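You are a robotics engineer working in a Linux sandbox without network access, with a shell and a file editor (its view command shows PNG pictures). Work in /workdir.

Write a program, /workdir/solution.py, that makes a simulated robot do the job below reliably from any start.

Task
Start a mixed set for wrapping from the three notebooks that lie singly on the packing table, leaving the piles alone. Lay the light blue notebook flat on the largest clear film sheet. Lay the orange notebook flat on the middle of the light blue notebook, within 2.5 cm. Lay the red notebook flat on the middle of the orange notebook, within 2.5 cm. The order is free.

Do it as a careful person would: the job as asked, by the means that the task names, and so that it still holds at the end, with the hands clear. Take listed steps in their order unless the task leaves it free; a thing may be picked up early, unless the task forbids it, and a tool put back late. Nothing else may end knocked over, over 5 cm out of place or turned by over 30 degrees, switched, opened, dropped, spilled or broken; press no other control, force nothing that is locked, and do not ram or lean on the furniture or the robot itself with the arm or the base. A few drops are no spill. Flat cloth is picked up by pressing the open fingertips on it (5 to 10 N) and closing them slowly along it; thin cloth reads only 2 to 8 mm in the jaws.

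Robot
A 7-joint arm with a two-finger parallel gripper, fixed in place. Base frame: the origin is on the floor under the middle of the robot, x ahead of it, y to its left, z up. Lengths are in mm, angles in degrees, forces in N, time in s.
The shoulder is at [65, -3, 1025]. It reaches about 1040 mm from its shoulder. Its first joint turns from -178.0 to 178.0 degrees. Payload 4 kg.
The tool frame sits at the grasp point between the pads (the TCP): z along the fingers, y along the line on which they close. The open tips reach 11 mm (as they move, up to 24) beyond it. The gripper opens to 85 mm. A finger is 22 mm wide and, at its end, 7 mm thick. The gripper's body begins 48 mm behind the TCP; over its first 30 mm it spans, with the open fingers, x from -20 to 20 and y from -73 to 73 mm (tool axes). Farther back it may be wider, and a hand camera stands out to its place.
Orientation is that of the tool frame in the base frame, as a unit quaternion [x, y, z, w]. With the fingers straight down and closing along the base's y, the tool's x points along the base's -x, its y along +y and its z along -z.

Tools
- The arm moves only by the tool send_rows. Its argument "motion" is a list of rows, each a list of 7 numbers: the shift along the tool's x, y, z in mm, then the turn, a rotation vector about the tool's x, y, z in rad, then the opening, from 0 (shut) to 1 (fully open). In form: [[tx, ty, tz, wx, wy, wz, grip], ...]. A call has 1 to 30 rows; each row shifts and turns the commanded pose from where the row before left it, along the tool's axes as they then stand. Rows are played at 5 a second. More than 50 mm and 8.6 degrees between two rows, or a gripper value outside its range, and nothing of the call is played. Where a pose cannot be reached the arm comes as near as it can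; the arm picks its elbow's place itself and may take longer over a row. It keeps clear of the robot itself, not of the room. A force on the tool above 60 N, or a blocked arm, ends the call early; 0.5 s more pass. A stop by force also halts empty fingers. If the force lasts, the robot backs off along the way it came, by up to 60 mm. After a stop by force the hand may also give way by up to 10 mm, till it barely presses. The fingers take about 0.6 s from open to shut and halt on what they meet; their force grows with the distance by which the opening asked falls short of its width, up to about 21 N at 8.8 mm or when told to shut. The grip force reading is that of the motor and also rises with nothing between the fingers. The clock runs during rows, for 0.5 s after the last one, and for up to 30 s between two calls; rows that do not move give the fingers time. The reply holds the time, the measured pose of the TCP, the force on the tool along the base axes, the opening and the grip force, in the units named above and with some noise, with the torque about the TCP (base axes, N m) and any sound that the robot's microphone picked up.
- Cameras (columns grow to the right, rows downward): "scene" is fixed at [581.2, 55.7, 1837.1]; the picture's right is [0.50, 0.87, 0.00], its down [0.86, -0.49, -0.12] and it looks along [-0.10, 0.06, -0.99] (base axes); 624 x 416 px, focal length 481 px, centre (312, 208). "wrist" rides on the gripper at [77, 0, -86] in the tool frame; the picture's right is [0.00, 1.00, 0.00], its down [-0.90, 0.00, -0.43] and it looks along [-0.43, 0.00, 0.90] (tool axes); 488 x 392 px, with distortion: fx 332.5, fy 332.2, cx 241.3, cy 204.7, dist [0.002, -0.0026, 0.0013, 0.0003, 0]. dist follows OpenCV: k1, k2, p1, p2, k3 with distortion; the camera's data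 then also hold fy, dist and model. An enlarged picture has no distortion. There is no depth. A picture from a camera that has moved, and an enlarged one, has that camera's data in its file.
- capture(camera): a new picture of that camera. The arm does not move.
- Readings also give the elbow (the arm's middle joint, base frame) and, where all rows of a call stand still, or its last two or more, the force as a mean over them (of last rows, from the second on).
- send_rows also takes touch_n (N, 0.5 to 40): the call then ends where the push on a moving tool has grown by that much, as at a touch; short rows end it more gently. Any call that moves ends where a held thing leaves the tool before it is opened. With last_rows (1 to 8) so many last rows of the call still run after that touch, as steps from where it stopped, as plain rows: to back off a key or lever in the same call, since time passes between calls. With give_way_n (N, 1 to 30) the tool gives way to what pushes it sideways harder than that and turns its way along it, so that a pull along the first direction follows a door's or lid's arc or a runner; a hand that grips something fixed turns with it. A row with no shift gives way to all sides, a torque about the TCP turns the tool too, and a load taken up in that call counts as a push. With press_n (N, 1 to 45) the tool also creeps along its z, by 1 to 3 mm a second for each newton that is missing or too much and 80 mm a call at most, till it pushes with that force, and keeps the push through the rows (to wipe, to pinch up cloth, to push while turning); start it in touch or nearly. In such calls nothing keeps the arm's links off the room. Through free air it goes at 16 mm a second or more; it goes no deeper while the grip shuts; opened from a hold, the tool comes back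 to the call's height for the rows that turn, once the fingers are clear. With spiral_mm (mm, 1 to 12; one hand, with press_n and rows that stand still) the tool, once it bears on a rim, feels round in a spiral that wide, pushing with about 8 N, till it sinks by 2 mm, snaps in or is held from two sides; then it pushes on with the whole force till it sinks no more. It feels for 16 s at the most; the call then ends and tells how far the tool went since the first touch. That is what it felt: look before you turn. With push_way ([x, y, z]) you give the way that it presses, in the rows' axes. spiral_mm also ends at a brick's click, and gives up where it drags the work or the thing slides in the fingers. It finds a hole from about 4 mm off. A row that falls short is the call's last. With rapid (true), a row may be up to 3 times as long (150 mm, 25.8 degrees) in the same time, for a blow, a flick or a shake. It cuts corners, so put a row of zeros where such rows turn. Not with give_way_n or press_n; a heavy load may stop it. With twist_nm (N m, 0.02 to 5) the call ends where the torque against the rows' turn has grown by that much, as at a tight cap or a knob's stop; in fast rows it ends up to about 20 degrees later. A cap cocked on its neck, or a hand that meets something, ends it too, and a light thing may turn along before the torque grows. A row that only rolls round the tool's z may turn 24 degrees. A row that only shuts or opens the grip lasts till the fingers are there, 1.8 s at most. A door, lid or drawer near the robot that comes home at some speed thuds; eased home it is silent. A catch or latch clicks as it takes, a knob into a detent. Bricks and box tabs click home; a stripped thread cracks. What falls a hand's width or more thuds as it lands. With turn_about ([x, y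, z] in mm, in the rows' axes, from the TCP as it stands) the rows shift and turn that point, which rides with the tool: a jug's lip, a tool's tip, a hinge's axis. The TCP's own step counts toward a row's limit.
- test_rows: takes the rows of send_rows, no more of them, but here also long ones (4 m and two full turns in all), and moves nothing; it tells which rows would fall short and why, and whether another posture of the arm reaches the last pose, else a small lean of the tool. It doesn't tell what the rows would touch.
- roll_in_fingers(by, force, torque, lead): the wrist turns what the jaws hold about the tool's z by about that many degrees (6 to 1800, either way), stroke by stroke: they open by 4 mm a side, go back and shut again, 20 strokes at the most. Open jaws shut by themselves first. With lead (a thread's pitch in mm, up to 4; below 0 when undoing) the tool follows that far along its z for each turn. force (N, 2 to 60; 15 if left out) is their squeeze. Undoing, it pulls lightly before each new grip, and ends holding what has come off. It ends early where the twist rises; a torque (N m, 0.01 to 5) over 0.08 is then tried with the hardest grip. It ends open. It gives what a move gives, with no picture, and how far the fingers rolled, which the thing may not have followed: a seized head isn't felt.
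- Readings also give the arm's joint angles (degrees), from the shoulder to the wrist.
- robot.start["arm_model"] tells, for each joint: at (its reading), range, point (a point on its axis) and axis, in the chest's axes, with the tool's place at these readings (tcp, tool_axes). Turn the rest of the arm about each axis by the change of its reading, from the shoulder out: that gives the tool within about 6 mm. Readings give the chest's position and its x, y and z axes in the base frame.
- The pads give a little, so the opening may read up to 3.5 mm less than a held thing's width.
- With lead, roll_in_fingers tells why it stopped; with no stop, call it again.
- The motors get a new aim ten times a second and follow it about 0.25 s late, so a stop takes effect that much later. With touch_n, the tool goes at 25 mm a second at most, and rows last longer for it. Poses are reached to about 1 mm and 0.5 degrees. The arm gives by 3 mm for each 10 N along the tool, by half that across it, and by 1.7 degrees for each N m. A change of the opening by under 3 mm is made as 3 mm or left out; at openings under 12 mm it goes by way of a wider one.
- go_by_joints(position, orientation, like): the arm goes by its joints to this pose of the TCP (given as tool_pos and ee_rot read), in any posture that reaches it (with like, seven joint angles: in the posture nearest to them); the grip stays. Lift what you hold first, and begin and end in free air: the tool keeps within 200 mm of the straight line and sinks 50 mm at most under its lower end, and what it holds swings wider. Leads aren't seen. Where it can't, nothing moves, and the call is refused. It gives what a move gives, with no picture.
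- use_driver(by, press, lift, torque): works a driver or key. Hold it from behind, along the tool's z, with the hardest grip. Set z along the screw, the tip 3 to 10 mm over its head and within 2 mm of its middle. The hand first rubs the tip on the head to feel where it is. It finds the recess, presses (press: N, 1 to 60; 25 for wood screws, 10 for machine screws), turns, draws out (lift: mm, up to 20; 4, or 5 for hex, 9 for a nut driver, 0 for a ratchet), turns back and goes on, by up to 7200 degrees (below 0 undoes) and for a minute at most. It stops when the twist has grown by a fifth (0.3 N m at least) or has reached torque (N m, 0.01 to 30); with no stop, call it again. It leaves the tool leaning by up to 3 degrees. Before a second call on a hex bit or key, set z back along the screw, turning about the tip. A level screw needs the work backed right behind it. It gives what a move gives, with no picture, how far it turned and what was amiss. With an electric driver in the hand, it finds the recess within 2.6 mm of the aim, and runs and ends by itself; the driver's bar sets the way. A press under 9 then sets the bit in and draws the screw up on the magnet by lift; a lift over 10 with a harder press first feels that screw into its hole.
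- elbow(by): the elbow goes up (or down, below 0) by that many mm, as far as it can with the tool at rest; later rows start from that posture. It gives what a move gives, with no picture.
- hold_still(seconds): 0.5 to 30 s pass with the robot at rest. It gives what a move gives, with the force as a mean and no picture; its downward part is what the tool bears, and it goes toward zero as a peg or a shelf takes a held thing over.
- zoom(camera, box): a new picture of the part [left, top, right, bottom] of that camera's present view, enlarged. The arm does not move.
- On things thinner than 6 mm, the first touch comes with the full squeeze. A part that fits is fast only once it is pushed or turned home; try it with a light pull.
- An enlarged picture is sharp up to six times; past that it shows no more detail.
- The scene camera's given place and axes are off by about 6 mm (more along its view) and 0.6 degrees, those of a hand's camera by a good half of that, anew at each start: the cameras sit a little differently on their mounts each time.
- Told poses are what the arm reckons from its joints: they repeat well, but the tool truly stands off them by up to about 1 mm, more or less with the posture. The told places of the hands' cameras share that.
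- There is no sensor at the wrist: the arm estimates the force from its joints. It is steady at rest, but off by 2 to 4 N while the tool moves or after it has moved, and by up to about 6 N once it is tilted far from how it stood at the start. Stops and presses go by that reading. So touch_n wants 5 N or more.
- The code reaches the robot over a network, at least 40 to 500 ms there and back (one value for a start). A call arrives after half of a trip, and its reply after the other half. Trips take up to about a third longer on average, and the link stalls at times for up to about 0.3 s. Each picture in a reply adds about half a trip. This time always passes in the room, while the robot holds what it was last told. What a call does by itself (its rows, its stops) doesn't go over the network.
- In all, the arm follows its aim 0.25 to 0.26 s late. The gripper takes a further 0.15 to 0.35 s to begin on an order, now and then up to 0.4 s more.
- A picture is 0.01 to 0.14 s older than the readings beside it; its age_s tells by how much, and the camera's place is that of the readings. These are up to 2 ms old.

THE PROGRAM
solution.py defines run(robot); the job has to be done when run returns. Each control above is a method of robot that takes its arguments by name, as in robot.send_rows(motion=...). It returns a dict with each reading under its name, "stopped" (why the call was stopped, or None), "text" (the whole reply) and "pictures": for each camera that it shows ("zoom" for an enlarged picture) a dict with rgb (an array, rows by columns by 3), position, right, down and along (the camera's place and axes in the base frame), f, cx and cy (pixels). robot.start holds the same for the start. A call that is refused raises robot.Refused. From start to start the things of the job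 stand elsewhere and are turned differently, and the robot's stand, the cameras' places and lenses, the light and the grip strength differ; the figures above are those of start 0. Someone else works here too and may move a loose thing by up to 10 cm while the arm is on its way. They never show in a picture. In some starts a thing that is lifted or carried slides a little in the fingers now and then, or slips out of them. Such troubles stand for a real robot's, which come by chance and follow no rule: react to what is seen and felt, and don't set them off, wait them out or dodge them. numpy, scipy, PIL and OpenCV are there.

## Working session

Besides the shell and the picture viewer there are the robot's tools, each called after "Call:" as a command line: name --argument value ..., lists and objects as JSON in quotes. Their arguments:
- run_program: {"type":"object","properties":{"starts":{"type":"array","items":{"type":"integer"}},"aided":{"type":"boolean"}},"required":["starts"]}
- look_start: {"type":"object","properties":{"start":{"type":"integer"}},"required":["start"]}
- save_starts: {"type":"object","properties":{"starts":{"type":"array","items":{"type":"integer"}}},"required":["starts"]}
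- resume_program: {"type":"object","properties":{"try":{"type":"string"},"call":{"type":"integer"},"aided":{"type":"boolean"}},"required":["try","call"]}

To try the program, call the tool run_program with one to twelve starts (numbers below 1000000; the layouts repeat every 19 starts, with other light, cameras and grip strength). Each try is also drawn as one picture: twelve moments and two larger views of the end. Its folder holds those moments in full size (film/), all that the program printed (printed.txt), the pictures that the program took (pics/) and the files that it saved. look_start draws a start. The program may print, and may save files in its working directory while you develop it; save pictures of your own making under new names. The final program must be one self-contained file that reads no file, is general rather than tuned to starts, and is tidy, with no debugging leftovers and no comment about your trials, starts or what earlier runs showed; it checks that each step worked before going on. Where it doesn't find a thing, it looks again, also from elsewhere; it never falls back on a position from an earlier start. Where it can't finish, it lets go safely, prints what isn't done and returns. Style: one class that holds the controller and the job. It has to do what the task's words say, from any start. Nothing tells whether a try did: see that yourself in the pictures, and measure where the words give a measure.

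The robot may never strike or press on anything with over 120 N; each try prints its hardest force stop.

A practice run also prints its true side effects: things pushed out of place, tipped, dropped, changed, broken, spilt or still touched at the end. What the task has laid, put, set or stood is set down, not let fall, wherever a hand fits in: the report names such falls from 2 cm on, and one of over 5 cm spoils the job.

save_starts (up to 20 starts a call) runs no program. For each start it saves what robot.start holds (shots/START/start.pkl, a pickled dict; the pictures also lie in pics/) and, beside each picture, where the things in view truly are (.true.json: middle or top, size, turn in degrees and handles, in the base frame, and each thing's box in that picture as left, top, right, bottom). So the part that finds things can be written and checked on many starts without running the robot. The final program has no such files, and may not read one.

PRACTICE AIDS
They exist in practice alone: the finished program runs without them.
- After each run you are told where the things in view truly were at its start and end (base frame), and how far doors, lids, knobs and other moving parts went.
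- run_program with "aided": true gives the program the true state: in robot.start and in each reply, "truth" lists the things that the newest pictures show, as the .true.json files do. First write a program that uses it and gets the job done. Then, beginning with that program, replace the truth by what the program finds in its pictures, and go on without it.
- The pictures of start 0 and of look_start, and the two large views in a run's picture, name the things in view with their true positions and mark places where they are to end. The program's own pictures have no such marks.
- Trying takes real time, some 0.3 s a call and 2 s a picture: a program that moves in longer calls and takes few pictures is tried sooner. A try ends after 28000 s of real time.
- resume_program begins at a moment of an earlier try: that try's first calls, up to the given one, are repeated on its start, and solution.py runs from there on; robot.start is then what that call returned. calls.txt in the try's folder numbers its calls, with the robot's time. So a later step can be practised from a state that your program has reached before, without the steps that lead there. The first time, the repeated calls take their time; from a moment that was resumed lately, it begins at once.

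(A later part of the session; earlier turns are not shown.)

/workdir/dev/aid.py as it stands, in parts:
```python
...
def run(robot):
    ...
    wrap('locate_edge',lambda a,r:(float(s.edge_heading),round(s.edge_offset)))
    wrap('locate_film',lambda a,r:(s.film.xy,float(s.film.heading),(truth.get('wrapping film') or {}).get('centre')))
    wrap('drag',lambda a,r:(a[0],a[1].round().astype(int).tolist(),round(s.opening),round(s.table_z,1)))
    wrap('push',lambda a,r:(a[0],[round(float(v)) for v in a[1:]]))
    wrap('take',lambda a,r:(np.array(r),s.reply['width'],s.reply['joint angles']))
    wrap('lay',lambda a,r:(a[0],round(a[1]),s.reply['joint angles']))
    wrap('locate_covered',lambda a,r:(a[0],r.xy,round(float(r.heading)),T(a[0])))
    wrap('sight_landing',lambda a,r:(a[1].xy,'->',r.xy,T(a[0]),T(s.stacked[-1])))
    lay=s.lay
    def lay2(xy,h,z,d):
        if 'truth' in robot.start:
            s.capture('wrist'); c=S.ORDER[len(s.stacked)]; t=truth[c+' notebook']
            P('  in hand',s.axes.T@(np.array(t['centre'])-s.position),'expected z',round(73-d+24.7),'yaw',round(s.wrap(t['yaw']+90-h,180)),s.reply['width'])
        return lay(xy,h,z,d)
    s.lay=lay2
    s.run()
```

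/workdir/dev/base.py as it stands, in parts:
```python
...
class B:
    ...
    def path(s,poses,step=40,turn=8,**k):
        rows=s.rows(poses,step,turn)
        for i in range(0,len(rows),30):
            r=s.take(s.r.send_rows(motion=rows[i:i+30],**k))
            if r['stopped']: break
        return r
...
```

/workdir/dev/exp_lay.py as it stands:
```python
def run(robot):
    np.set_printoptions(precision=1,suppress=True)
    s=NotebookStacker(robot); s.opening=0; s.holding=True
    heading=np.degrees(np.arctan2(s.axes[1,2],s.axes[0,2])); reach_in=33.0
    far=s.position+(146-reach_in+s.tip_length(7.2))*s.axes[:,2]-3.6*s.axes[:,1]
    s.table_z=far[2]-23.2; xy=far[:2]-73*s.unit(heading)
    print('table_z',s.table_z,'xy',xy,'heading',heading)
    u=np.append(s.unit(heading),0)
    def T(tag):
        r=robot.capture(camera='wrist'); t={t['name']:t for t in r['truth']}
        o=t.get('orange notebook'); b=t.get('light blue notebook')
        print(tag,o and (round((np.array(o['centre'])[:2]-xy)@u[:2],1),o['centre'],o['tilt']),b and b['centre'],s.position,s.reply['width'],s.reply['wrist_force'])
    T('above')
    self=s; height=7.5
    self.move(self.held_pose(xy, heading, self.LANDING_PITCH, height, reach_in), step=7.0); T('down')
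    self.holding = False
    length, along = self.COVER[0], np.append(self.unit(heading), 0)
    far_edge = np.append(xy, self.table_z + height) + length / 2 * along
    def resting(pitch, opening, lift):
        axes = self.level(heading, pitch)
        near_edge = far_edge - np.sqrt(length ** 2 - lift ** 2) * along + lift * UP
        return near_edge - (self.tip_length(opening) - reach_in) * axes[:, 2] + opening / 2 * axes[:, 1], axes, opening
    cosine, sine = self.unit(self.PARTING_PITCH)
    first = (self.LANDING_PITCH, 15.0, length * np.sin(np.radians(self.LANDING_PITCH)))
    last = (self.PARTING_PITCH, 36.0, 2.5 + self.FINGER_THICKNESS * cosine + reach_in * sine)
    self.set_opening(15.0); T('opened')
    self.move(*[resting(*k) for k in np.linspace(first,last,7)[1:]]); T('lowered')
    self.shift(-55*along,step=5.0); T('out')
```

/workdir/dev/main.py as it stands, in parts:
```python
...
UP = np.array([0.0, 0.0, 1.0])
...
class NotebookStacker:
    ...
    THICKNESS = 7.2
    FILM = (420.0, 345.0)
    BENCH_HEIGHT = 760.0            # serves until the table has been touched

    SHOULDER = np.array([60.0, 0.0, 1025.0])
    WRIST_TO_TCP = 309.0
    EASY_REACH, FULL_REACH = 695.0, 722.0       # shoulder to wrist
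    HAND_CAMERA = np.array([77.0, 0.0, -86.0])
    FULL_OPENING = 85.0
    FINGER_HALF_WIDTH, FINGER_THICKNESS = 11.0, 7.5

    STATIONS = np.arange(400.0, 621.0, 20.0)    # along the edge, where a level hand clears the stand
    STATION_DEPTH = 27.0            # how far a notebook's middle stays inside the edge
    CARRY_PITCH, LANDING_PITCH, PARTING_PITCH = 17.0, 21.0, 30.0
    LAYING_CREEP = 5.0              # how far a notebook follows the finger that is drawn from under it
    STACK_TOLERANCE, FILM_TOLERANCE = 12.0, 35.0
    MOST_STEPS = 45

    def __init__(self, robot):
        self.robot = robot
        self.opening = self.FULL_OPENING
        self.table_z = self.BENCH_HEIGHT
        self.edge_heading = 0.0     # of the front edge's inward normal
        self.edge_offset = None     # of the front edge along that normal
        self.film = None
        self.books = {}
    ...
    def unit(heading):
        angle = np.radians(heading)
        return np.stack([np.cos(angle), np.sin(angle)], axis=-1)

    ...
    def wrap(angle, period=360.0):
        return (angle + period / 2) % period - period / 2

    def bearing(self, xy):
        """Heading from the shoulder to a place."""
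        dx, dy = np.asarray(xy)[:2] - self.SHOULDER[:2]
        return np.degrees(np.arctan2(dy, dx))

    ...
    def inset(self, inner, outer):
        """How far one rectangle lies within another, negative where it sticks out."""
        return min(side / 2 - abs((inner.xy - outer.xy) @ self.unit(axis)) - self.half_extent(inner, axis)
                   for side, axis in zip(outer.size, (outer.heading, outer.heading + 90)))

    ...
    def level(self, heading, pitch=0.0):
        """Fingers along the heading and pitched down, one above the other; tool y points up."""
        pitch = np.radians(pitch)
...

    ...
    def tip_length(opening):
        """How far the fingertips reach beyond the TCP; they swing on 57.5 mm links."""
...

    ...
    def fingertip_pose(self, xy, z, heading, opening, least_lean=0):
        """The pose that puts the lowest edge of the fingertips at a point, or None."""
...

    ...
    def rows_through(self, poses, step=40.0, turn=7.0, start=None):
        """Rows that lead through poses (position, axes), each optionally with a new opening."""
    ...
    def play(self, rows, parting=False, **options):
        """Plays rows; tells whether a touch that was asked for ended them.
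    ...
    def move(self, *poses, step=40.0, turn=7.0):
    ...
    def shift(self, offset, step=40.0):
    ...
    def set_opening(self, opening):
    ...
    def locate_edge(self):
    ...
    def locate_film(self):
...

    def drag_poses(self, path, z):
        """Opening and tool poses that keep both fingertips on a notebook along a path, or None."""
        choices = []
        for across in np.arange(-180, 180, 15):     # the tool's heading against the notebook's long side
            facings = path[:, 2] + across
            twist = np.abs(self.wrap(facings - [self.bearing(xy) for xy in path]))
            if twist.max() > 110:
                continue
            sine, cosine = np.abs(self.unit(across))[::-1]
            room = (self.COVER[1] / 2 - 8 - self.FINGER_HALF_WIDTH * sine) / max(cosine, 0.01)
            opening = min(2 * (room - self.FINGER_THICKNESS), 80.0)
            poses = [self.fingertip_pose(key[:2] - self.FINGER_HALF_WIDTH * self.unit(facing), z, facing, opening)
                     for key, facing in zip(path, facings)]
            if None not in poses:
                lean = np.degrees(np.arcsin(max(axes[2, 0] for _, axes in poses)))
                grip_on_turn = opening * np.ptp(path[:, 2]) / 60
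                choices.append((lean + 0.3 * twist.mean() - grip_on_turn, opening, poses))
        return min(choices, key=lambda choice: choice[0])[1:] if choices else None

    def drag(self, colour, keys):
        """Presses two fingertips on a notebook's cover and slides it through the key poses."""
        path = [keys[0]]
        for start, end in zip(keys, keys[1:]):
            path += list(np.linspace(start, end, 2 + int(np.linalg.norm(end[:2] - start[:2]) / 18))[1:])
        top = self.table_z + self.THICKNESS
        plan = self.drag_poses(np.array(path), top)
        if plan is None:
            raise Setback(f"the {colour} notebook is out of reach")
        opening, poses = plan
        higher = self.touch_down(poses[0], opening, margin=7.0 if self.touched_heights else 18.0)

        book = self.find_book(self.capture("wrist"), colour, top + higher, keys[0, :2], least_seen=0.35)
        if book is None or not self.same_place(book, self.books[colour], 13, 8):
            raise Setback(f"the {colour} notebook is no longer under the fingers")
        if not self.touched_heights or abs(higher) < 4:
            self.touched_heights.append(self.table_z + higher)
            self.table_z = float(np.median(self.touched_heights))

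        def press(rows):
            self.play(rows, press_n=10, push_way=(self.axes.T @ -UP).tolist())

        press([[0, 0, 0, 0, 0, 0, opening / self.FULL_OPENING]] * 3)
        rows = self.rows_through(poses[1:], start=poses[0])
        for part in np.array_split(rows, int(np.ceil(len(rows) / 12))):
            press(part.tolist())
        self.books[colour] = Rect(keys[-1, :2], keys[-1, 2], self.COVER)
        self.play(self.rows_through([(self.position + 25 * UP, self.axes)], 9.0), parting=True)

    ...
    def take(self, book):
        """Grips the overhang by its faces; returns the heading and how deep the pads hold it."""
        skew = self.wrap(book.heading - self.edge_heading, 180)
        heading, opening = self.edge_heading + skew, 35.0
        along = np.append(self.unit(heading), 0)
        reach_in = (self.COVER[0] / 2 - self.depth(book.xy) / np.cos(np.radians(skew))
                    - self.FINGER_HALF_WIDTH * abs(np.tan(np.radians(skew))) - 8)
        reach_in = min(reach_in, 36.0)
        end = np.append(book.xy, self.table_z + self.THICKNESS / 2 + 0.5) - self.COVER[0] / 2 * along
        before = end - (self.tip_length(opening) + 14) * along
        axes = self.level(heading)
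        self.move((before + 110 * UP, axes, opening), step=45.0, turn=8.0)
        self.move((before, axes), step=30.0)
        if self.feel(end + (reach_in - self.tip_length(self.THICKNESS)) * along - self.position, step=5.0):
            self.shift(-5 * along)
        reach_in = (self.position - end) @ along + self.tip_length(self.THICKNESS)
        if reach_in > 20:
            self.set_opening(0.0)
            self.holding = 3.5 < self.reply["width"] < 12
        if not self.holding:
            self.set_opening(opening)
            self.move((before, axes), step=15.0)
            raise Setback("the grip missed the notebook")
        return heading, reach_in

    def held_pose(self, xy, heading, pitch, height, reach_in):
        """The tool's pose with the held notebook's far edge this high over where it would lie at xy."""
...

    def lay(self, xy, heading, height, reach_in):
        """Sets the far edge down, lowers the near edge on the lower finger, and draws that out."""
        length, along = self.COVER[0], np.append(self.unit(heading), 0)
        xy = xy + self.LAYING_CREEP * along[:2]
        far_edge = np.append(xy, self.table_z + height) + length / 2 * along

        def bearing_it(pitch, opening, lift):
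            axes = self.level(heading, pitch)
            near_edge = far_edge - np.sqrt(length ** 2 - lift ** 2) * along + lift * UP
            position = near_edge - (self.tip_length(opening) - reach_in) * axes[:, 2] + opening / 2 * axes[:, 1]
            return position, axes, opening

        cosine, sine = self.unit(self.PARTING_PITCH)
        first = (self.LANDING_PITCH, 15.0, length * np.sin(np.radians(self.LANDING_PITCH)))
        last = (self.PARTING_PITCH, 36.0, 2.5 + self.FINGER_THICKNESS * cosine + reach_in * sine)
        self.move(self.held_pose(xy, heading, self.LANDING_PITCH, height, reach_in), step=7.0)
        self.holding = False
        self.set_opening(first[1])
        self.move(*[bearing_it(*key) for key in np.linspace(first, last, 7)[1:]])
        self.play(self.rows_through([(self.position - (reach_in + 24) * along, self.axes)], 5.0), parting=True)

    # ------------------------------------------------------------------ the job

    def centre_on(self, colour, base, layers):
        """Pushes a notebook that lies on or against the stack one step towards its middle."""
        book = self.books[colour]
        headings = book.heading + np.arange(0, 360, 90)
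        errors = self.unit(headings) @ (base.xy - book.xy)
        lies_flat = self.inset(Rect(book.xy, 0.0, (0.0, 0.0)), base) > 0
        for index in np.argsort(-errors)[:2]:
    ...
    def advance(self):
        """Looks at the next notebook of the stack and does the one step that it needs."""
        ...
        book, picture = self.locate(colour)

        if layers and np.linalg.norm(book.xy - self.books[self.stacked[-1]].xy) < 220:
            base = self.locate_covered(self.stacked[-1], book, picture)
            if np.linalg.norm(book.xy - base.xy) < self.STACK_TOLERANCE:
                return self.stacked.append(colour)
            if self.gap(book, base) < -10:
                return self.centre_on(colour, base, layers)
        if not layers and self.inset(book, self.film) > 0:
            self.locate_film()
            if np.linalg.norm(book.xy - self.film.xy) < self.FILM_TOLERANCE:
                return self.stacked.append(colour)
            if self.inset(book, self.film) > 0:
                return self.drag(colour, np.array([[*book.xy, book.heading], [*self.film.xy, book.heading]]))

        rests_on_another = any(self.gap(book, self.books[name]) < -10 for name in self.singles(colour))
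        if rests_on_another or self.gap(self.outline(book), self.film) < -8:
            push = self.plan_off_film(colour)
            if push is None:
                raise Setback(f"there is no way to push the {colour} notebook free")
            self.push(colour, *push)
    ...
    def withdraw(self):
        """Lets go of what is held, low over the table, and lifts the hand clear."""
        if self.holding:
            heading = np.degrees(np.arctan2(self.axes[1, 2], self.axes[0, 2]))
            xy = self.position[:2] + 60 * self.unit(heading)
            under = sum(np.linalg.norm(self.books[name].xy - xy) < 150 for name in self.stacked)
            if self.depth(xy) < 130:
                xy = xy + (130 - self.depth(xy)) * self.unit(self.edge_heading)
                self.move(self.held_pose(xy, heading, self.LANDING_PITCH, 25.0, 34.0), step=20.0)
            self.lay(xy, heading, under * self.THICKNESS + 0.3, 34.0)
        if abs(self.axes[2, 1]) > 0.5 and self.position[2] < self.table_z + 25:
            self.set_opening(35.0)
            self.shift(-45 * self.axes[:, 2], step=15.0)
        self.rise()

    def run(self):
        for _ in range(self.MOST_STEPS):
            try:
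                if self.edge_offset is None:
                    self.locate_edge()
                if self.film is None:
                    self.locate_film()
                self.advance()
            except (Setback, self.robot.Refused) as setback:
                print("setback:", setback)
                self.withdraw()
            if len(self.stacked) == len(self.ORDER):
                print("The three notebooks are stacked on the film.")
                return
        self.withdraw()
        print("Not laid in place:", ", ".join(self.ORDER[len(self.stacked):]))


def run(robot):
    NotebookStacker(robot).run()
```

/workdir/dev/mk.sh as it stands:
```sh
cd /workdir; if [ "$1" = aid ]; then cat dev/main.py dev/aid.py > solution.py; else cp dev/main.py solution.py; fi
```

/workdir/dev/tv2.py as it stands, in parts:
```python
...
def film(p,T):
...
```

```bash
cd /workdir; c(){ sed -e 's/array(//g; s/; the commanded pose is now the measured one//; s/np.float64//g; s/\.0\b//g; s/stopped in row/row/; s/the held thing left the tool/LEFT/' $1 | cut -c1-210; }; c runs/016_start1/log.txt
```

```text
[9] locate_edge (0, 337)
[15] locate_film ([ 574., -210.]), 99.5, [575, -208, 760])
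[20] locate ('orange', [400., 311.]), 0, ([399, 315, 764], -90, 0))
[24] locate ('red', [688., 400.]), 0, ([686, 404, 764], -90, 0))
[29] locate ('light blue', [480., 138.]), 159, ([478, 137, 763], 69, 0))
[32] locate ('orange', [400., 311.]), 0, ([399, 315, 764], -90, 0))
[39] drag FAILED Setback('the orange notebook is no longer under the fingers')
[45] locate ('light blue', [481., 139.]), 159, ([478, 137, 763], 69, 0))
[51] locate ('orange', [483., 307.]), 0, ([481, 311, 764], -90, 0))
[67] drag ('orange', [[483, 307, 0], [485, 424, 0], [487, 540, 0]], 66, 759.7)
[70] locate ('orange', [488., 541.]), 0, ([486, 544, 764], -90, 0))
[74] locate ('light blue', [481., 139.]), 159, ([478, 137, 763], 69, 0))
[90]   STOP send_rows row 2: LEFT [363.7, 400.2, 789.6] 77.5 [2.5, 0.3, 0.1]
[91] drag ('light blue', [[481, 139, 159], [422, 269, 170], [364, 400, 180]], 80, 759.7)
[94] locate ('light blue', [365., 398.]), 0, ([364, 396, 763], 90, 0))
[106] take ([-0., 36.]), 7.1, [103.4, 82.6, 5.4, 99.5, 76.9, 84.1, -91])
[114]   in hand [-1. -1. 61.] expected z 62 yaw 0 7.1
[124] lay ([ 574., -210.]), -80, [29.5, 59.7, 16.2, 98.9, 58.4, 55.2, -59])
[129] locate ('light blue', [ 578., -222.]), 100, ([575, -220, 764], 10, 0))
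[132] locate_film ([ 574., -210.]), 99.5, [575, -209, 760])
[138] locate ('orange', [488., 540.]), 0, ([486, 544, 764], -90, 0))
[148]   STOP send_rows row 7: LEFT [409.7, 505.5, 780.3] 80.2 [3.6, 0.5, -1.2]
[150] drag FAILED Setback('row 7: LEFT')
[156] locate ('orange', [445., 520.]), -2, ([444, 523, 764], -91, 0))
[167] drag ('orange', [[445, 520, -2], [405, 500, -1], [364, 480, 0]], 80, 759.6)
[174] locate ('orange', [414., 493.]), 172, ([413, 496, 764], -98, 0))
[182]   STOP send_rows row 2: LEFT [407.9, 492.7, 781.2] 76.8 [1.7, 0.2, 1.2]
[184] drag FAILED Setback('row 2: LEFT')
[188] locate ('orange', [403., 497.]), 174, ([402, 500, 764], -96, 0))
[198]   STOP send_rows row 2: LEFT [404.4, 498.6, 781.4] 76.8 [2.6, 0.4, -0.6]
[199] drag FAILED Setback('row 2: LEFT')
[202] locate ('orange', [398., 500.]), 174, ([398, 503, 764], -95, 0))
[213]   STOP send_rows row 3: LEFT [364.9, 478.7, 790] 79.9 [1.4, -0.5, -1.8]
[214] drag ('orange', [[398, 500, 174], [381, 490, 177], [364, 480, 180]], 80, 759.6)
[217] locate ('orange', [365., 481.]), 0, ([364, 484, 764], -90, 0))
[228] take ([-0., 37.]), 7.1, [101.9, 83.7, 6.7, 83.8, 77.4, 86, -76.4])
[229]   STOP send_rows row 9: LEFT [472.4, 263.6, 829.3] 0 [1.7, 0.1, -0.4]
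[239] locate ('orange', [546., 276.]), 150, ([546, 279, 764], -120, 0))
[252]   STOP send_rows row 2: LEFT [364.8, 419.8, 788.3] 78.9 [0.6, -0.1, -0.9]
[254] drag ('orange', [[546, 276, 150], [455, 348, 165], [364, 420, 180]], 80, 759.6)
[257] locate ('orange', [367., 418.]), 0, ([366, 422, 764], -90, 0))
[267] take ([-0., 35.]), 7.1, [104.3, 82.7, 7.7, 95.8, 75.7, 82.8, -86.8])
[269]   STOP send_rows row 10: LEFT [486.9, 177.6, 832.3] 0 [1.7, -0.4, -0.5]
[278] locate ('orange', [554., 172.]), 142, ([554, 176, 764], -128, 0))
[293]   STOP send_rows row 2: LEFT [363.9, 400.5, 786.7] 80.2 [1.5, 0.3, -1.1]
[294] drag ('orange', [[554, 172, 142], [459, 286, 161], [364, 400, 180]], 80, 759.6)
[297] locate ('orange', [370., 400.]), 0, ([369, 403, 764], -91, 0))
[309] take ([-0., 32.]), 7.1, [104.1, 82.9, 6.7, 99.3, 76.4, 83.1, -90.4])
[311]   STOP send_rows row 7: LEFT [467.6, 232.4, 830.3] 0 [2.1, -0.3, -0.2]
[321] locate ('orange', [539., 263.]), 164, ([538, 267, 764], -105, 0))
[334]   STOP send_rows row 2: LEFT [363.8, 400.6, 789.6] 80.2 [2.5, 0.4, -0.6]
[335] drag ('orange', [[539, 263, 164], [451, 331, 172], [364, 400, 180]], 80, 759.5)
[338] locate ('orange', [370., 399.]), 0, ([369, 402, 764], -90, 0))
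[349] take ([-0., 32.]), 7.1, [103.2, 82.8, 5.3, 99, 76.9, 84.5, -90.5])
[355] sight_landing ([ 578., -222.]), '->', [ 577., -216.]), ([553, -57, 810], -170, 21), ([575, -220, 764], 10, 0))
[358]   in hand [ 2.  0. 68.] expected z 66 yaw 0 7.1
[367] lay ([ 577., -216.]), -80, [28.7, 58.7, 16.4, 99.2, 59.2, 54.9, -58.4])
[372] locate ('orange', [ 579., -233.]), 100, ([582, -231, 771], -170, 0))
[372] locate_covered ('light blue', [ 576., -221.]), 100, ([575, -220, 764], 10, 0))
[383] push ('orange', [100, 12, 1])
[387] locate ('orange', [ 578., -221.]), 100, ([581, -218, 771], -170, 0))
[387] locate_covered ('light blue', [ 578., -221.]), 100, ([574, -219, 764], 10, 0))
[392] locate ('red', [688., 400.]), 0, ([686, 404, 764], -90, 0))
[404]   STOP send_rows row 5: LEFT [480.2, 441.9, 784.6] 67.3 [1, 0.9, 0.4]
[406] drag FAILED Setback('row 5: LEFT')
[414] locate ('red', [484., 443.]), 0, ([483, 446, 764], -89, 0))
[426]   STOP send_rows row 3: LEFT [364.7, 459.8, 794.3] 66 [2.7, 1.5, 0]
[427] drag ('red', [[484, 443, 0], [424, 451, 0], [364, 460, 0]], 66, 759.5)
[431] locate ('red', [368., 459.]), 0, ([366, 462, 764], -90, 0))
[443] take ([ 0., 34.]), 7.1, [104.2, 83.4, 8.9, 89.4, 76.4, 83.1, -80.9])
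[445]   STOP send_rows row 8: LEFT [470.7, 255, 837.7] 0 [1.5, 0.2, -0.5]
[455] locate ('red', [547., 263.]), 152, ([547, 267, 764], -117, 0))
[465]   STOP send_rows row 2: LEFT [543.8, 271.9, 781] 77.5 [-0.2, 2.7, 1.4]
[466] drag FAILED Setback('row 2: LEFT')
[470] locate ('red', [542., 277.]), 153, ([542, 281, 764], -117, 0))
[480]   STOP send_rows row 3: LEFT [528.2, 293.2, 781.5] 77.2 [2, 0, 0.7]
[481] drag FAILED Setback('row 3: LEFT')
[486] locate ('red', [525., 298.]), 158, ([525, 301, 764], -113, 0))
[496]   STOP send_rows row 3: LEFT [514.9, 310.4, 780.3] 81.3 [1.8, 1.3, -1.1]
[497] drag FAILED Setback('row 3: LEFT')
[502] locate ('red', [508., 316.]), 160, ([507, 319, 764], -110, 0))
[511]   STOP send_rows row 9: LEFT [425, 392.1, 780.2] 80.9 [1.6, 1, -0.9]
[514] drag FAILED Setback('row 9: LEFT')
[521] locate ('red', [440., 383.]), -2, ([439, 387, 764], -91, 0))
[533] drag ('red', [[440, 383, -2], [402, 412, -1], [364, 440, 0]], 66, 759.5)
[540] locate ('red', [431., 395.]), 0, ([429, 399, 764], -90, 0))
[551] drag ('red', [[431, 395, 0], [397, 418, 0], [364, 440, 0]], 66, 759.5)
[556] locate ('red', [431., 396.]), 0, ([429, 400, 764], -90, 0))
[568] drag ('red', [[431, 396, 0], [397, 418, 0], [364, 440, 0]], 66, 759.5)
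[574] locate ('red', [430., 400.]), 0, ([429, 404, 764], -90, 0))
[583]   STOP send_rows row 3: LEFT [418.8, 411.6, 785.1] 66.6 [1.5, -0.6, -1.8]
[585] drag FAILED Setback('row 3: LEFT')
[589] locate ('red', [431., 403.]), 0, ([430, 407, 764], -90, 0))
[601] drag ('red', [[431, 403, 0], [398, 432, 0], [364, 460, 0]], 66, 759.5)
[606] locate ('red', [430., 410.]), 0, ([429, 413, 764], -90, 0))
[618] drag ('red', [[430, 410, 0], [397, 435, 0], [364, 460, 0]], 66, 759.5)
[623] locate ('red', [431., 415.]), 0, ([429, 418, 764], -90, 0))
[635] drag ('red', [[431, 415, 0], [397, 438, 0], [364, 460, 0]], 66, 759.6)
[640] locate ('red', [430., 416.]), 0, ([429, 419, 764], -90, 0))
[651]   STOP send_rows row 2: LEFT [364.2, 458.9, 788.3] 80.9 [1.3, 0.3, -0.8]
[652] drag ('red', [[430, 416, 0], [397, 438, 0], [364, 460, 0]], 80, 759.6)
[655] locate ('red', [369., 461.]), 1, ([368, 464, 764], -89, 0))
[667] take ([ 1., 32.]), 7.1, [104.2, 83.1, 8.8, 89.6, 76.7, 82.8, -81])
[669]   STOP send_rows row 14: LEFT [536.2, 5.2, 844.9] 0 [1.7, -0.6, -1.3]
[677] locate ('red', [550., -78.]), 100, ([552, -76, 764], -170, 0))
[677] locate_covered ('orange', [ 581., -234.]), 100, ([583, -233, 771], -171, 0))
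[690] push ('red', [370, 120])
[694] locate ('red', [666., -56.]), 100, ([669, -54, 764], -169, 0))
[694] locate_covered ('orange', [ 581., -234.]), 100, ([583, -233, 771], -171, 0))
[710] push ('red', [100, 170])
[716] locate ('red', [635., 110.]), 100, ([637, 112, 764], -169, 0))
[726]   STOP send_rows row 2: LEFT [638, 112.9, 781.5] 76.8 [2.9, 0.8, 0.1]
[728] drag FAILED Setback('row 2: LEFT')
[731] locate ('red', [638., 117.]), 101, ([640, 119, 764], -169, 0))
[746]   STOP send_rows row 3: LEFT [365, 420.6, 791.2] 80.9 [1.5, 0.3, -1.5]
[747] drag ('red', [[638, 117, 101], [501, 268, 140], [364, 420, 180]], 80, 759.6)
[751] locate ('red', [367., 418.]), -2, ([366, 421, 764], -92, 0))
[764] take ([-2., 34.]), 7.1, [103.5, 82.7, 6.9, 94.4, 75.1, 83.9, -85.2])
[769] sight_landing ([ 581., -234.]), '->', [ 578., -233.]), ([556, -67, 819], -171, 21), ([583, -233, 771], -171, 0))
[772]   in hand [ 4.  1. 63.] expected z 63 yaw 0 7.1
[781] lay ([ 578., -233.]), -80, [28.5, 57.9, 18.9, 100.5, 59.7, 52.4, -57.5])
[785] locate ('red', [ 581., -247.]), 100, ([583, -245, 778], -170, 0))
[785] locate_covered ('orange', [ 579., -235.]), 100, ([583, -233, 771], -171, 0))
```

```bash
cd /workdir && cat > dev/c.sh <<'EOF'
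sed -e 's/array(//g; s/; the commanded pose is now the measured one//; s/np.float64//g; s/\.0\b//g; s/stopped in row/row/; s/the held thing left the tool/LEFT/; s/light blue/blue/; s/send_rows //; s/\.\([], ]\)/\1/g; s/[][(),'"'"']//g; s/  */ /g' "$@" | cut -c1-170
EOF
for s in 2 4 9 15 16; do echo "== $s"; sh dev/c.sh runs/016_start$s/log.txt | grep -v -E "locate_(edge|film)| lay |take|^[0-9]+ locate "; done
```

```text
== 2
36 push blue 128 80
54 drag orange 627 301 0 683 346 0 739 390 0 57 759.1
73 STOP row 3: LEFT 465.4 399.8 790.4 80.3 0.4 -2 -1.3
74 drag blue 629 143 128 547 272 154 466 400 180 80 759.1
96 in hand 7 -0 59 expected z 62 yaw 0 7.3
130 STOP row 2: LEFT 464.7 421.3 792.5 47.3 0.5 -2.2 -1.7
132 drag orange 741 390 0 604 405 0 466 420 0 57 759.1
145 STOP row 12: LEFT 637 48.4 833.6 0 0.7 -1.9 -1.9
152 locate_covered blue 682 -198 100 684 -193 764 -170 0
163 push orange 370 90
166 locate_covered blue 681 -198 100 684 -193 764 -170 0
179 push orange 100 180
200 drag orange 718 149 100 529 360 160 466 420 180 80 759.1
218 sight_landing 681 -198 -> 677 -196 656 -27 813 -169 21 684 -193 764 -170 0
221 in hand 6 -0 70 expected z 67 yaw 0 7.3
233 locate_covered blue 679 -197 100 684 -193 764 -170 0
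241 push orange 100 22 1
245 locate_covered blue 679 -201 100 683 -192 764 -170 0
260 drag red 526 553 0 496 527 0 466 500 0 66 759.1
278 sight_landing 679 -201 -> 677 -198 655 -31 821 -169 21 682 -197 771 -170 0
281 in hand 5 -0 66 expected z 62 yaw 0 7.3
293 locate_covered orange 679 -199 100 682 -196 771 -170 0
302 push red 100 22 2
306 locate_covered orange 680 -202 101 682 -195 771 -170 0
== 4
43 STOP row 8: LEFT 509.9 521.5 784.9 66.8 -1.2 -1.5 0.3
45 drag FAILED Setbackrow 8: LEFT
66 STOP row 3: LEFT 461.6 516.3 791.4 66.8 -1.2 -0.8 -0.2
67 drag blue 513 521 0 487 519 0 462 516 0 66 759.4
89 in hand 2 -0 61 expected z 61 yaw 0 7.2
124 drag red 518 390 0 521 463 0 525 535 0 66 759.5
142 STOP row 3: LEFT 521.6 283.1 786.9 56.8 -1.9 -0.4 -0.6
143 drag FAILED Setbackrow 3: LEFT
160 STOP row 1: LEFT 461.1 396 785.1 63.2 -0.7 -0.6 0.9
161 drag orange 527 284 0 494 340 0 461 396 0 66 759.5
179 sight_landing 679 -226 -> 679 -225 658 -58 814 -171 21 681 -224 764 -171 0
182 in hand 3 -0 61 expected z 62 yaw 0 7.2
194 locate_covered blue 680 -223 98 680 -223 764 -171 0
203 push orange 98 14 1
207 locate_covered blue 678 -226 98 680 -221 764 -171 0
225 drag red 525 535 0 493 515 0 462 496 0 66 759.5
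244 sight_landing 679 -226 -> 679 -223 655 -59 822 -172 21 680 -224 771 -171 0
246 in hand 2 -0 61 expected z 61 yaw 0 7.2
259 locate_covered orange 679 -223 98 680 -223 771 -171 0
267 push red 98 15 2
271 locate_covered orange 680 -224 98 680 -222 771 -171 0
== 9
34 STOP row 3: LEFT 646.9 59.4 780.9 76.8 0.7 1 1.2
35 drag FAILED Setbackrow 3: LEFT
54 STOP row 3: LEFT 505.8 400.5 791.1 80.7 0.1 -0.2 0.3
56 drag blue 648 60 158 569 60 164 506 400 180 80 758.9
67 drag blue 524 388 -1 515 394 0 506 400 0 66 759
87 in hand 3 0 66 expected z 63 yaw 0 7
119 drag orange 724 211 0 689 180 0 506 400 0 57 759
138 sight_landing 722 -268 -> 721 -261 698 -107 812 -172 21 726 -269 764 -171 0
141 in hand 1 -0 72 expected z 65 yaw -1 7
153 locate_covered blue 720 -266 98 726 -267 764 -171 0
162 push orange 98 17 1
167 locate_covered blue 718 -263 98 726 -267 764 -171 0
184 drag red 840 325 0 673 393 0 506 460 0 57 759
198 drag red 578 431 0 542 446 0 506 460 0 66 759
212 drag red 577 432 0 542 446 0 506 460 0 66 759
228 drag red 577 433 0 541 446 0 506 460 0 66 759
244 drag red 576 432 0 541 446 0 506 460 0 66 759
263 sight_landing 718 -263 -> 716 -255 695 -105 818 -172 21 722 -264 771 -171 0
266 in hand 3 0 72 expected z 63 yaw 0 7
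277 locate_covered orange 716 -261 98 721 -262 771 -172 0
285 push red 98 14 2
288 locate_covered orange 715 -252 98 719 -253 771 -172 0
== 15
33 drag FAILED Setbackthe blue notebook is no longer under the fingers
48 STOP row 8: LEFT 548.3 396.3 782 74 0.1 0.9 2.7
51 drag FAILED Setbackrow 8: LEFT
70 STOP row 3: LEFT 412.4 460.7 793.2 81.5 0.4 -0.2 0.5
71 drag blue 550 393 148 481 427 164 412 460 180 80 759.3
86 STOP row 3: LEFT 411.9 459.6 790.5 80.5 0.4 -1 -0.3
87 drag blue 423 456 -2 418 458 -1 412 460 0 80 759.2
109 in hand 8 -1 62 expected z 63 yaw 0 7.2
141 STOP row 3: LEFT 453.4 265.9 787 56.3 -0.7 0.1 1
143 drag FAILED Setbackrow 3: LEFT
160 STOP row 5: LEFT 461.7 306.6 784.4 66.4 0.7 0.5 2.8
161 drag FAILED Setbackrow 5: LEFT
179 STOP row 2: LEFT 412.3 399.8 792.7 66.4 -0.4 0.1 1.3
180 drag orange 485 300 3 448 350 2 412 400 0 66 759.3
200 sight_landing 624 -180 -> 623 -178 604 -12 812 -171 21 631 -176 764 -171 0
203 in hand 8 0 64 expected z 63 yaw 0 7.2
216 locate_covered blue 623 -178 98 631 -176 764 -171 0
224 push orange 99 14 1
229 locate_covered blue 625 -181 100 631 -176 764 -171 0
247 drag red 547 660 0 479 610 0 412 560 0 80 759.3
266 sight_landing 625 -181 -> 626 -180 604 -12 818 -171 21 632 -177 771 -171 0
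268 in hand 7 0 62 expected z 63 yaw 0 7.2
282 locate_covered orange 625 -178 99 632 -176 771 -171 0
292 push red 99 18 2
296 locate_covered orange 625 -180 99 632 -176 771 -171 0
== 16
35 push blue 132 80
47 STOP row 2: LEFT 665.4 106.6 780.3 80.3 1.7 -0.6 1.3
48 drag FAILED Setbackrow 2: LEFT
67 STOP row 2: LEFT 502.8 399.9 783 80 -1.4 -0.8 0.9
68 drag blue 667 110 133 586 255 156 504 400 180 80 762.8
83 drag blue 519 394 -2 512 397 -1 504 400 0 66 762.7
103 in hand -4 -0 69 expected z 64 yaw 0 7.2
139 drag orange 800 329 0 627 360 0 504 440 0 57 761.4
152 STOP row 3: LEFT 569.5 407 785.3 66.4 -0.2 -1.5 -0.6
153 drag FAILED Setbackrow 3: LEFT
166 drag orange 583 395 0 544 428 0 504 460 0 66 760.2
184 sight_landing 725 -218 -> 728 -216 699 -56 812 -172 21 723 -223 764 9 0
186 in hand -0 -1 70 expected z 66 yaw 0 7.2
198 locate_covered blue 725 -218 99 723 -222 764 9 0
206 push orange 98 14 1
209 locate_covered blue 723 -213 98 722 -214 764 9 0
228 drag red 766 496 0 635 488 0 504 480 0 66 760.1
245 sight_landing 724 -214 -> 723 -212 702 -51 821 -171 21 727 -217 771 -171 0
247 in hand 1 -1 71 expected z 67 yaw 0 7.2
259 locate_covered orange 721 -213 98 727 -216 771 -171 0
267 push red 98 13 2
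271 locate_covered orange 720 -207 98 726 -215 771 -171 0
```

```bash
cd /workdir
awk '$2>177 && $2<194' runs/016_start4/calls.txt; echo; awk '$2>184 && $2<200' runs/016_start9/calls.txt
python - <<'EOF'
s=open('/workdir/dev/exp_lay.py').read()
s=s.replace("reach_in=33.0","reach_in=36.0")
s=s.replace("    self.move(*[resting(*k) for k in np.linspace(first,last,7)[1:]]); T('lowered')\n    self.shift(-55*along,step=5.0); T('out')\n","    self.move(*[resting(*k) for k in np.linspace(first,last,7)[1:]]); T('lowered')\n    for i in range(4): self.shift(-15*along,step=5.0); T('out')\n")
open('/workdir/dev/exp_lay.py','w').write(s)
EOF
cat dev/main.py dev/exp_lay.py > solution.py; grep take runs/016_start4/log.txt
```

```text
103 178.9 s send_rows
104 179.2 s capture
105 181.8 s send_rows
106 182.1 s capture
107 183.7 s send_rows
108 185.2 s send_rows
109 187.2 s send_rows
110 190.5 s send_rows
111 191.7 s send_rows

112 184.4 s send_rows
113 185.5 s send_rows
114 186.8 s send_rows
115 186.9 s capture
116 188.2 s send_rows
117 188.4 s capture
118 190.1 s send_rows
119 191.3 s send_rows
120 193.2 s send_rows
121 193.4 s capture
122 194.8 s send_rows
123 196.7 s send_rows
124 197.9 s send_rows
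125 199.0 s send_rows
[81] take (array([-0., 36.]), 7.2, [101.8, 87.9, 26.7, 77.1, 70.9, 68.1, -68.4])
[174] take (array([-0., 36.]), 7.2, [100.5, 84.9, 19.7, 100.9, 82.2, 69.8, -92.3])
[238] take (array([ 0., 37.]), 7.2, [97.1, 85.2, 17.5, 82.0, 80.7, 74.3, -74.9])
```

Call:
resume_program --try "016_start4" --call 105 --aided true

```text
start 4: the program ran to its end; ended at 197 s after 15 calls; force stops 0; side effects: none; picture: runs/017_start4/film.png
truly, at the start (base frame, mm): light blue notebook middle [731.0, 275.0, 763.0], turned -80.0 degrees; wrapping film middle [675.0, -208.0, 760.0], its own corners [[472.0, -28.0, 760.0], [537.0, -443.0, 760.0], [878.0, -389.0, 760.0], [813.0, 26.0, 760.0]], 100% lying open; orange notebook middle [595.0, 125.0, 764.0], turned -90.0 degrees; red notebook middle [516.0, 392.0, 764.0], turned -90.0 degrees
truly, at the end (base frame, mm): light blue notebook middle [681.0, -224.0, 764.0], turned -171.0 degrees; wrapping film middle [675.0, -209.0, 760.0], its own corners [[472.0, -28.0, 760.0], [537.0, -443.0, 760.0], [878.0, -389.0, 760.0], [813.0, 25.0, 760.0]], 100% lying open; orange notebook middle [682.0, -233.0, 771.0], turned -171.0 degrees; red notebook middle [524.0, 536.0, 764.0], turned -90.0 degrees; cover of the light blue notebook middle [677.0, -225.0, 767.0], turned to -0.0 degrees (shut 0.0, open 170.0); folded film sheet middle [1046.0, -195.0, 760.0], its own corners [[923.0, -65.0, 760.0], [923.0, -65.0, 761.0], [1208.0, -121.0, 760.0], [1208.0, -121.0, 760.0]], 52% lying open; small film sheet middle [1066.0, -8.0, 760.0], its own corners [[948.0, 117.0, 760.0], [910.0, -79.0, 760.0], [1185.0, -133.0, 760.0], [1223.0, 64.0, 760.0]], 100% lying open; tape dispenser middle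 [774.0, -521.0, 828.0], turned -82.0 degrees; tape roll middle [823.0, -515.0, 846.0], turned to -0.0 degrees (shut 0.0, open 360.0)
truly, parts that move: cover of the light blue notebook turns from 0 (shut) to 170 (open) degrees: -0 at the start, -0 to -0 on the way, -0 at the end; tape roll turns from 0 (shut) to 360 (open) degrees: -0 at the start, -0 to -0 on the way, -0 at the end
table_z 760.6220415257956 xy [ 678.5 -225.4] heading -82.36434306815103
above (np.float64(5.0), [682.0, -230.0, 813.0], 21) [681.0, -224.0, 764.0] [ 671.6 -174.2  834.9] 7.2 [-4.9, -1.9, -3.0]
down (np.float64(5.0), [682.0, -230.0, 797.0], 21) [681.0, -224.0, 764.0] [ 671.9 -173.3  819.1] 7.2 [-5.0, -1.1, -3.4]
opened (np.float64(4.0), [682.0, -229.0, 795.0], 20) [680.0, -224.0, 764.0] [ 671.9 -173.5  819.1] 15.2 [-4.8, -2.7, -2.1]
lowered (np.float64(8.0), [682.0, -233.0, 782.0], 10) [681.0, -224.0, 764.0] [ 671.7 -175.6  804.4] 36.4 [-4.0, -1.0, -1.5]
out (np.float64(8.0), [682.0, -233.0, 779.0], 7) [681.0, -225.0, 764.0] [ 669.2 -160.2  804.8] 36.4 [-3.3, -1.0, -2.1]
out (np.float64(8.0), [682.0, -233.0, 771.0], 0) [681.0, -224.0, 764.0] [ 667.4 -145.5  805.3] 36.4 [-4.4, -3.0, -0.8]
out (np.float64(8.0), [682.0, -233.0, 771.0], 0) [681.0, -224.0, 764.0] [ 665.  -130.1  804.8] 36.4 [-4.1, -2.4, -1.9]
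out (np.float64(8.0), [682.0, -233.0, 771.0], 0) [681.0, -224.0, 764.0] [ 662.9 -115.   804.7] 36.4 [-5.8, -3.3, -1.8]
```

```bash
cd /workdir && python - <<'EOF'
s=open('/workdir/dev/exp_lay.py').read()
s=s.replace("first = (self.LANDING_PITCH, 15.0, length * np.sin(np.radians(self.LANDING_PITCH)))","first = (self.LANDING_PITCH, 36.0, length * np.sin(np.radians(self.LANDING_PITCH))-14)")
s=s.replace("self.set_opening(15.0)","self.set_opening(36.0)").replace("for i in range(4): self.shift(-15*along,step=5.0)","for i in range(1): self.shift(-56*along,step=5.0)")
open('/workdir/dev/exp_lay.py','w').write(s)
EOF
cat dev/main.py dev/exp_lay.py > solution.py
```

```text
(no output)
```

Call:
resume_program --try "016_start4" --call 105 --aided true

```text
start 4: the program ran to its end; ended at 193 s after 9 calls; force stops 0; side effects: none; picture: runs/018_start4/film.png
truly, at the start (base frame, mm): light blue notebook middle [731.0, 275.0, 763.0], turned -80.0 degrees; wrapping film middle [675.0, -208.0, 760.0], its own corners [[472.0, -28.0, 760.0], [537.0, -443.0, 760.0], [878.0, -389.0, 760.0], [813.0, 26.0, 760.0]], 100% lying open; orange notebook middle [595.0, 125.0, 764.0], turned -90.0 degrees; red notebook middle [516.0, 392.0, 764.0], turned -90.0 degrees
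truly, at the end (base frame, mm): light blue notebook middle [681.0, -224.0, 764.0], turned -172.0 degrees; wrapping film middle [675.0, -209.0, 760.0], its own corners [[472.0, -28.0, 760.0], [537.0, -443.0, 760.0], [878.0, -389.0, 760.0], [813.0, 26.0, 760.0]], 100% lying open; orange notebook middle [682.0, -230.0, 771.0], turned -172.0 degrees; red notebook middle [524.0, 536.0, 764.0], turned -90.0 degrees; cover of the light blue notebook middle [677.0, -225.0, 767.0], turned to -0.0 degrees (shut 0.0, open 170.0); folded film sheet middle [1046.0, -195.0, 760.0], its own corners [[923.0, -65.0, 760.0], [923.0, -65.0, 761.0], [1208.0, -121.0, 760.0], [1208.0, -121.0, 760.0]], 52% lying open; tape dispenser middle [774.0, -521.0, 828.0], turned -82.0 degrees; small film sheet middle [1066.0, -8.0, 760.0], its own corners [[948.0, 117.0, 760.0], [910.0, -79.0, 760.0], [1185.0, -133.0, 760.0], [1223.0, 64.0, 760.0]], 100% lying open; tape roll middle [823.0, -515.0, 846.0], turned to -0.0 degrees (shut 0.0, open 360.0)
truly, parts that move: cover of the light blue notebook turns from 0 (shut) to 170 (open) degrees: -0 at the start, -0 to -0 on the way, -0 at the end; tape roll turns from 0 (shut) to 360 (open) degrees: -0 at the start, -0 to -0 on the way, -0 at the end
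table_z 760.6220415257956 xy [ 678.5 -225.4] heading -82.36434306815103
above (np.float64(5.0), [682.0, -230.0, 813.0], 21) [681.0, -224.0, 764.0] [ 671.6 -174.2  834.9] 7.2 [-4.9, -1.9, -3.0]
down (np.float64(5.0), [682.0, -230.0, 797.0], 21) [681.0, -224.0, 764.0] [ 671.9 -173.3  819.1] 7.2 [-5.0, -1.1, -3.4]
opened (np.float64(2.1), [682.0, -227.0, 790.0], 16) [680.0, -224.0, 764.0] [ 671.9 -173.5  819.1] 36.0 [-4.8, -2.6, -2.0]
lowered (np.float64(7.0), [682.0, -232.0, 783.0], 10) [681.0, -225.0, 764.0] [ 671.7 -175.1  805. ] 36.0 [-4.4, -1.3, -1.5]
out (np.float64(5.0), [682.0, -230.0, 771.0], 0) [681.0, -224.0, 764.0] [ 663.6 -120.5  805.4] 36.0 [-4.9, -2.2, -3.5]
```

Call:
resume_program --try "011_start0" --call 63 --aided true

```text
start 0: the program ran to its end; ended at 149 s after 9 calls; force stops 0; side effects: none; picture: runs/019_start0/film.png
truly, at the start (base frame, mm): light blue notebook middle [562.0, 105.0, 763.0], turned 171.0 degrees; wrapping film middle [625.0, -208.0, 760.0], its own corners [[422.0, -28.0, 760.0], [487.0, -442.0, 760.0], [828.0, -388.0, 760.0], [763.0, 26.0, 760.0]], 100% lying open; orange notebook middle [662.0, 342.0, 764.0], turned -90.0 degrees; red notebook middle [645.0, 590.0, 764.0], turned -90.0 degrees
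truly, at the end (base frame, mm): light blue notebook middle [624.0, -199.0, 764.0], turned 9.0 degrees; wrapping film middle [625.0, -205.0, 760.0], its own corners [[422.0, -25.0, 760.0], [488.0, -440.0, 760.0], [828.0, -385.0, 760.0], [762.0, 29.0, 760.0]], 100% lying open; orange notebook middle [629.0, -190.0, 771.0], turned -172.0 degrees; red notebook middle [645.0, 590.0, 764.0], turned -90.0 degrees; cover of the light blue notebook middle [628.0, -198.0, 767.0], turned to -0.0 degrees (shut 0.0, open 170.0); folded film sheet middle [996.0, -195.0, 760.0], its own corners [[873.0, -65.0, 760.0], [873.0, -65.0, 761.0], [1158.0, -120.0, 760.0], [1158.0, -120.0, 760.0]], 52% lying open; small film sheet middle [1016.0, -8.0, 760.0], its own corners [[898.0, 117.0, 760.0], [860.0, -79.0, 760.0], [1135.0, -132.0, 760.0], [1173.0, 64.0, 760.0]], 100% lying open; tape dispenser middle [724.0, -521.0, 828.0], turned -82.0 degrees
truly, parts that move: cover of the light blue notebook turns from 0 (shut) to 170 (open) degrees: -0 at the start, -0 to -0 on the way, -0 at the end; tape roll turns from 0 (shut) to 360 (open) degrees: -0 at the start, -0 to -0 on the way, -0 at the end
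table_z 760.4441251430428 xy [ 629.8 -193.8] heading -80.90621754133832
above (np.float64(6.2), [630.0, -200.0, 813.0], 21) [623.0, -199.0, 764.0] [ 621.7 -143.3  836. ] 7.0 [1.3, 3.6, -2.3]
down (np.float64(6.2), [630.0, -200.0, 798.0], 21) [623.0, -199.0, 764.0] [ 621.3 -143.1  819.3] 7.0 [0.8, 3.7, -1.9]
opened (np.float64(2.1), [629.0, -196.0, 790.0], 16) [623.0, -199.0, 764.0] [ 621.2 -143.1  819.6] 36.3 [1.0, 3.8, -1.3]
lowered (np.float64(2.1), [629.0, -196.0, 784.0], 10) [624.0, -200.0, 764.0] [ 621.6 -143.2  804.2] 36.3 [0.3, 3.7, -1.6]
out (np.float64(-3.9), [629.0, -190.0, 771.0], 0) [624.0, -199.0, 764.0] [613.1 -89.  804.2] 36.3 [1.9, 2.3, -2.5]
```

```bash
cd /workdir && python - <<'EOF'
s=open('dev/main.py').read()
def rep(a,b,n=1):
    global s
    assert s.count(a)==n,(a,s.count(a))
    s=s.replace(a,b)
def between(a,b,new):
    global s
    i=s.index(a); j=s.index(b,i)
    s=s[:i]+new+s[j:]
rep("    LAYING_CREEP = 5.0              # how far a notebook follows the finger that is drawn from under it\n","")
rep("    MOST_STEPS = 45\n","    MOST_STEPS, MOST_SETBACKS_IN_A_ROW = 150, 10\n")
between('    def lay(self','    # ------------------------------------------------------------------ the job','''    def lay(self, xy, heading, height, reach_in):
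        """Sets the far edge down, lowers the near edge on the lower finger, and draws that out."""
        length, along, opening = self.COVER[0], np.append(self.unit(heading), 0), self.SIDE_OPENING
        far_edge = np.append(xy, self.table_z + height) + length / 2 * along

        def bearing_it(pitch, lift):
            axes = self.level(heading, pitch)
            near_edge = far_edge - np.sqrt(length ** 2 - lift ** 2) * along + lift * UP
            return near_edge - (self.tip_length(opening) - reach_in) * axes[:, 2] + opening / 2 * axes[:, 1], axes

        first = (self.LANDING_PITCH, length * self.unit(self.LANDING_PITCH)[1] - (opening - self.THICKNESS) / 2)
        last = (self.PARTING_PITCH, 2.5 + self.unit(self.PARTING_PITCH) @ (self.FINGER_THICKNESS, reach_in))
        self.move(self.held_pose(xy, heading, self.LANDING_PITCH, height, reach_in), step=7.0)
        self.holding = False
        self.set_opening(opening)
        self.move(*[bearing_it(*key) for key in np.linspace(first, last, 7)[1:]])
        self.play(self.rows_through([(self.position - (reach_in + 22) * along, self.axes)], 5.0), parting=True)

''')
rep("    FULL_OPENING = 85.0\n","    FULL_OPENING, SIDE_OPENING = 85.0, 36.0\n")
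rep("heading, opening = self.edge_heading + skew, 35.0","heading, opening = self.edge_heading + skew, self.SIDE_OPENING")
rep("self.set_opening(35.0)","self.set_opening(self.SIDE_OPENING)")
between('    def drag_poses(','    def drag(','''    def drag_poses(self, path, z):
        """Opening and tool poses that keep both fingertips on a notebook along a path, or None.

        Within reach they press on the end that is to stay on the table: the other end then bears
        little, and does not catch on a seam.
        """
        inward = 1 if abs(self.wrap(path[-1, 2] - self.edge_heading)) < 90 else -1
        for offset in inward * np.array([42.0, 0.0, -42.0]):
            spots, choices = path[:, :2] + offset * self.unit(path[:, 2]), []
            for across in np.arange(-180, 180, 15):     # the tool's heading against the notebook's long side
                facings = path[:, 2] + across
                twist = np.abs(self.wrap(facings - [self.bearing(xy) for xy in spots]))
                cosine, sine = np.maximum(np.abs(self.unit(across)), 0.01)
                room = min((self.COVER[1] / 2 - 14 - self.FINGER_HALF_WIDTH * sine) / cosine,
                           (self.COVER[0] / 2 - 7 - abs(offset) - self.FINGER_HALF_WIDTH * cosine) / sine)
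                opening = min(2 * (room - self.FINGER_THICKNESS), 60.0)
                poses = [self.fingertip_pose(xy - self.FINGER_HALF_WIDTH * self.unit(facing), z, facing, opening)
                         for xy, facing in zip(spots, facings)]
                if twist.max() < 120 and None not in poses:
                    lean = np.degrees(np.arcsin(max(axes[2, 0] for _, axes in poses)))
                    if lean < 35 or offset * inward < 0:
                        choices.append((lean + 0.15 * twist.mean() - opening, opening, poses))
            if choices:
                return min(choices, key=lambda choice: choice[0])[1:]
        return None

''')
rep("if not layers and self.inset(book, self.film) > 0:","if not layers and self.inset(book, self.film) > 10:")
rep("            if self.inset(book, self.film) > 0:","            if self.inset(book, self.film) > 10:")
between('    def run(self):','def run(robot)','''    def run(self):
        setbacks = 0
        for _ in range(self.MOST_STEPS):
            try:
                self.withdraw()
                if len(self.stacked) == len(self.ORDER) or setbacks >= self.MOST_SETBACKS_IN_A_ROW:
                    break
                if self.edge_offset is None:
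                    self.locate_edge()
                if self.film is None:
                    self.locate_film()
                self.advance()
                setbacks = 0
            except (Setback, self.robot.Refused) as setback:
                print("setback:", setback)
                setbacks += 1
        missing = self.ORDER[len(self.stacked):]
        print("Not laid in place: " + ", ".join(missing) if missing else "The notebooks are stacked on the film.")


''')
open('dev/main.py','w').write(s)
a=open('dev/aid.py').read()
a=a.replace("    lay=s.lay\n","    wrap('touch_down',lambda a,r:(round(s.table_z+r,1),'lean',round(np.degrees(np.arcsin(s.axes[2,0]))),'w',round(a[1])))\n    lay=s.lay\n")
open('dev/aid.py','w').write(a)
EOF
sh dev/mk.sh aid
```

```text
(no output)
```

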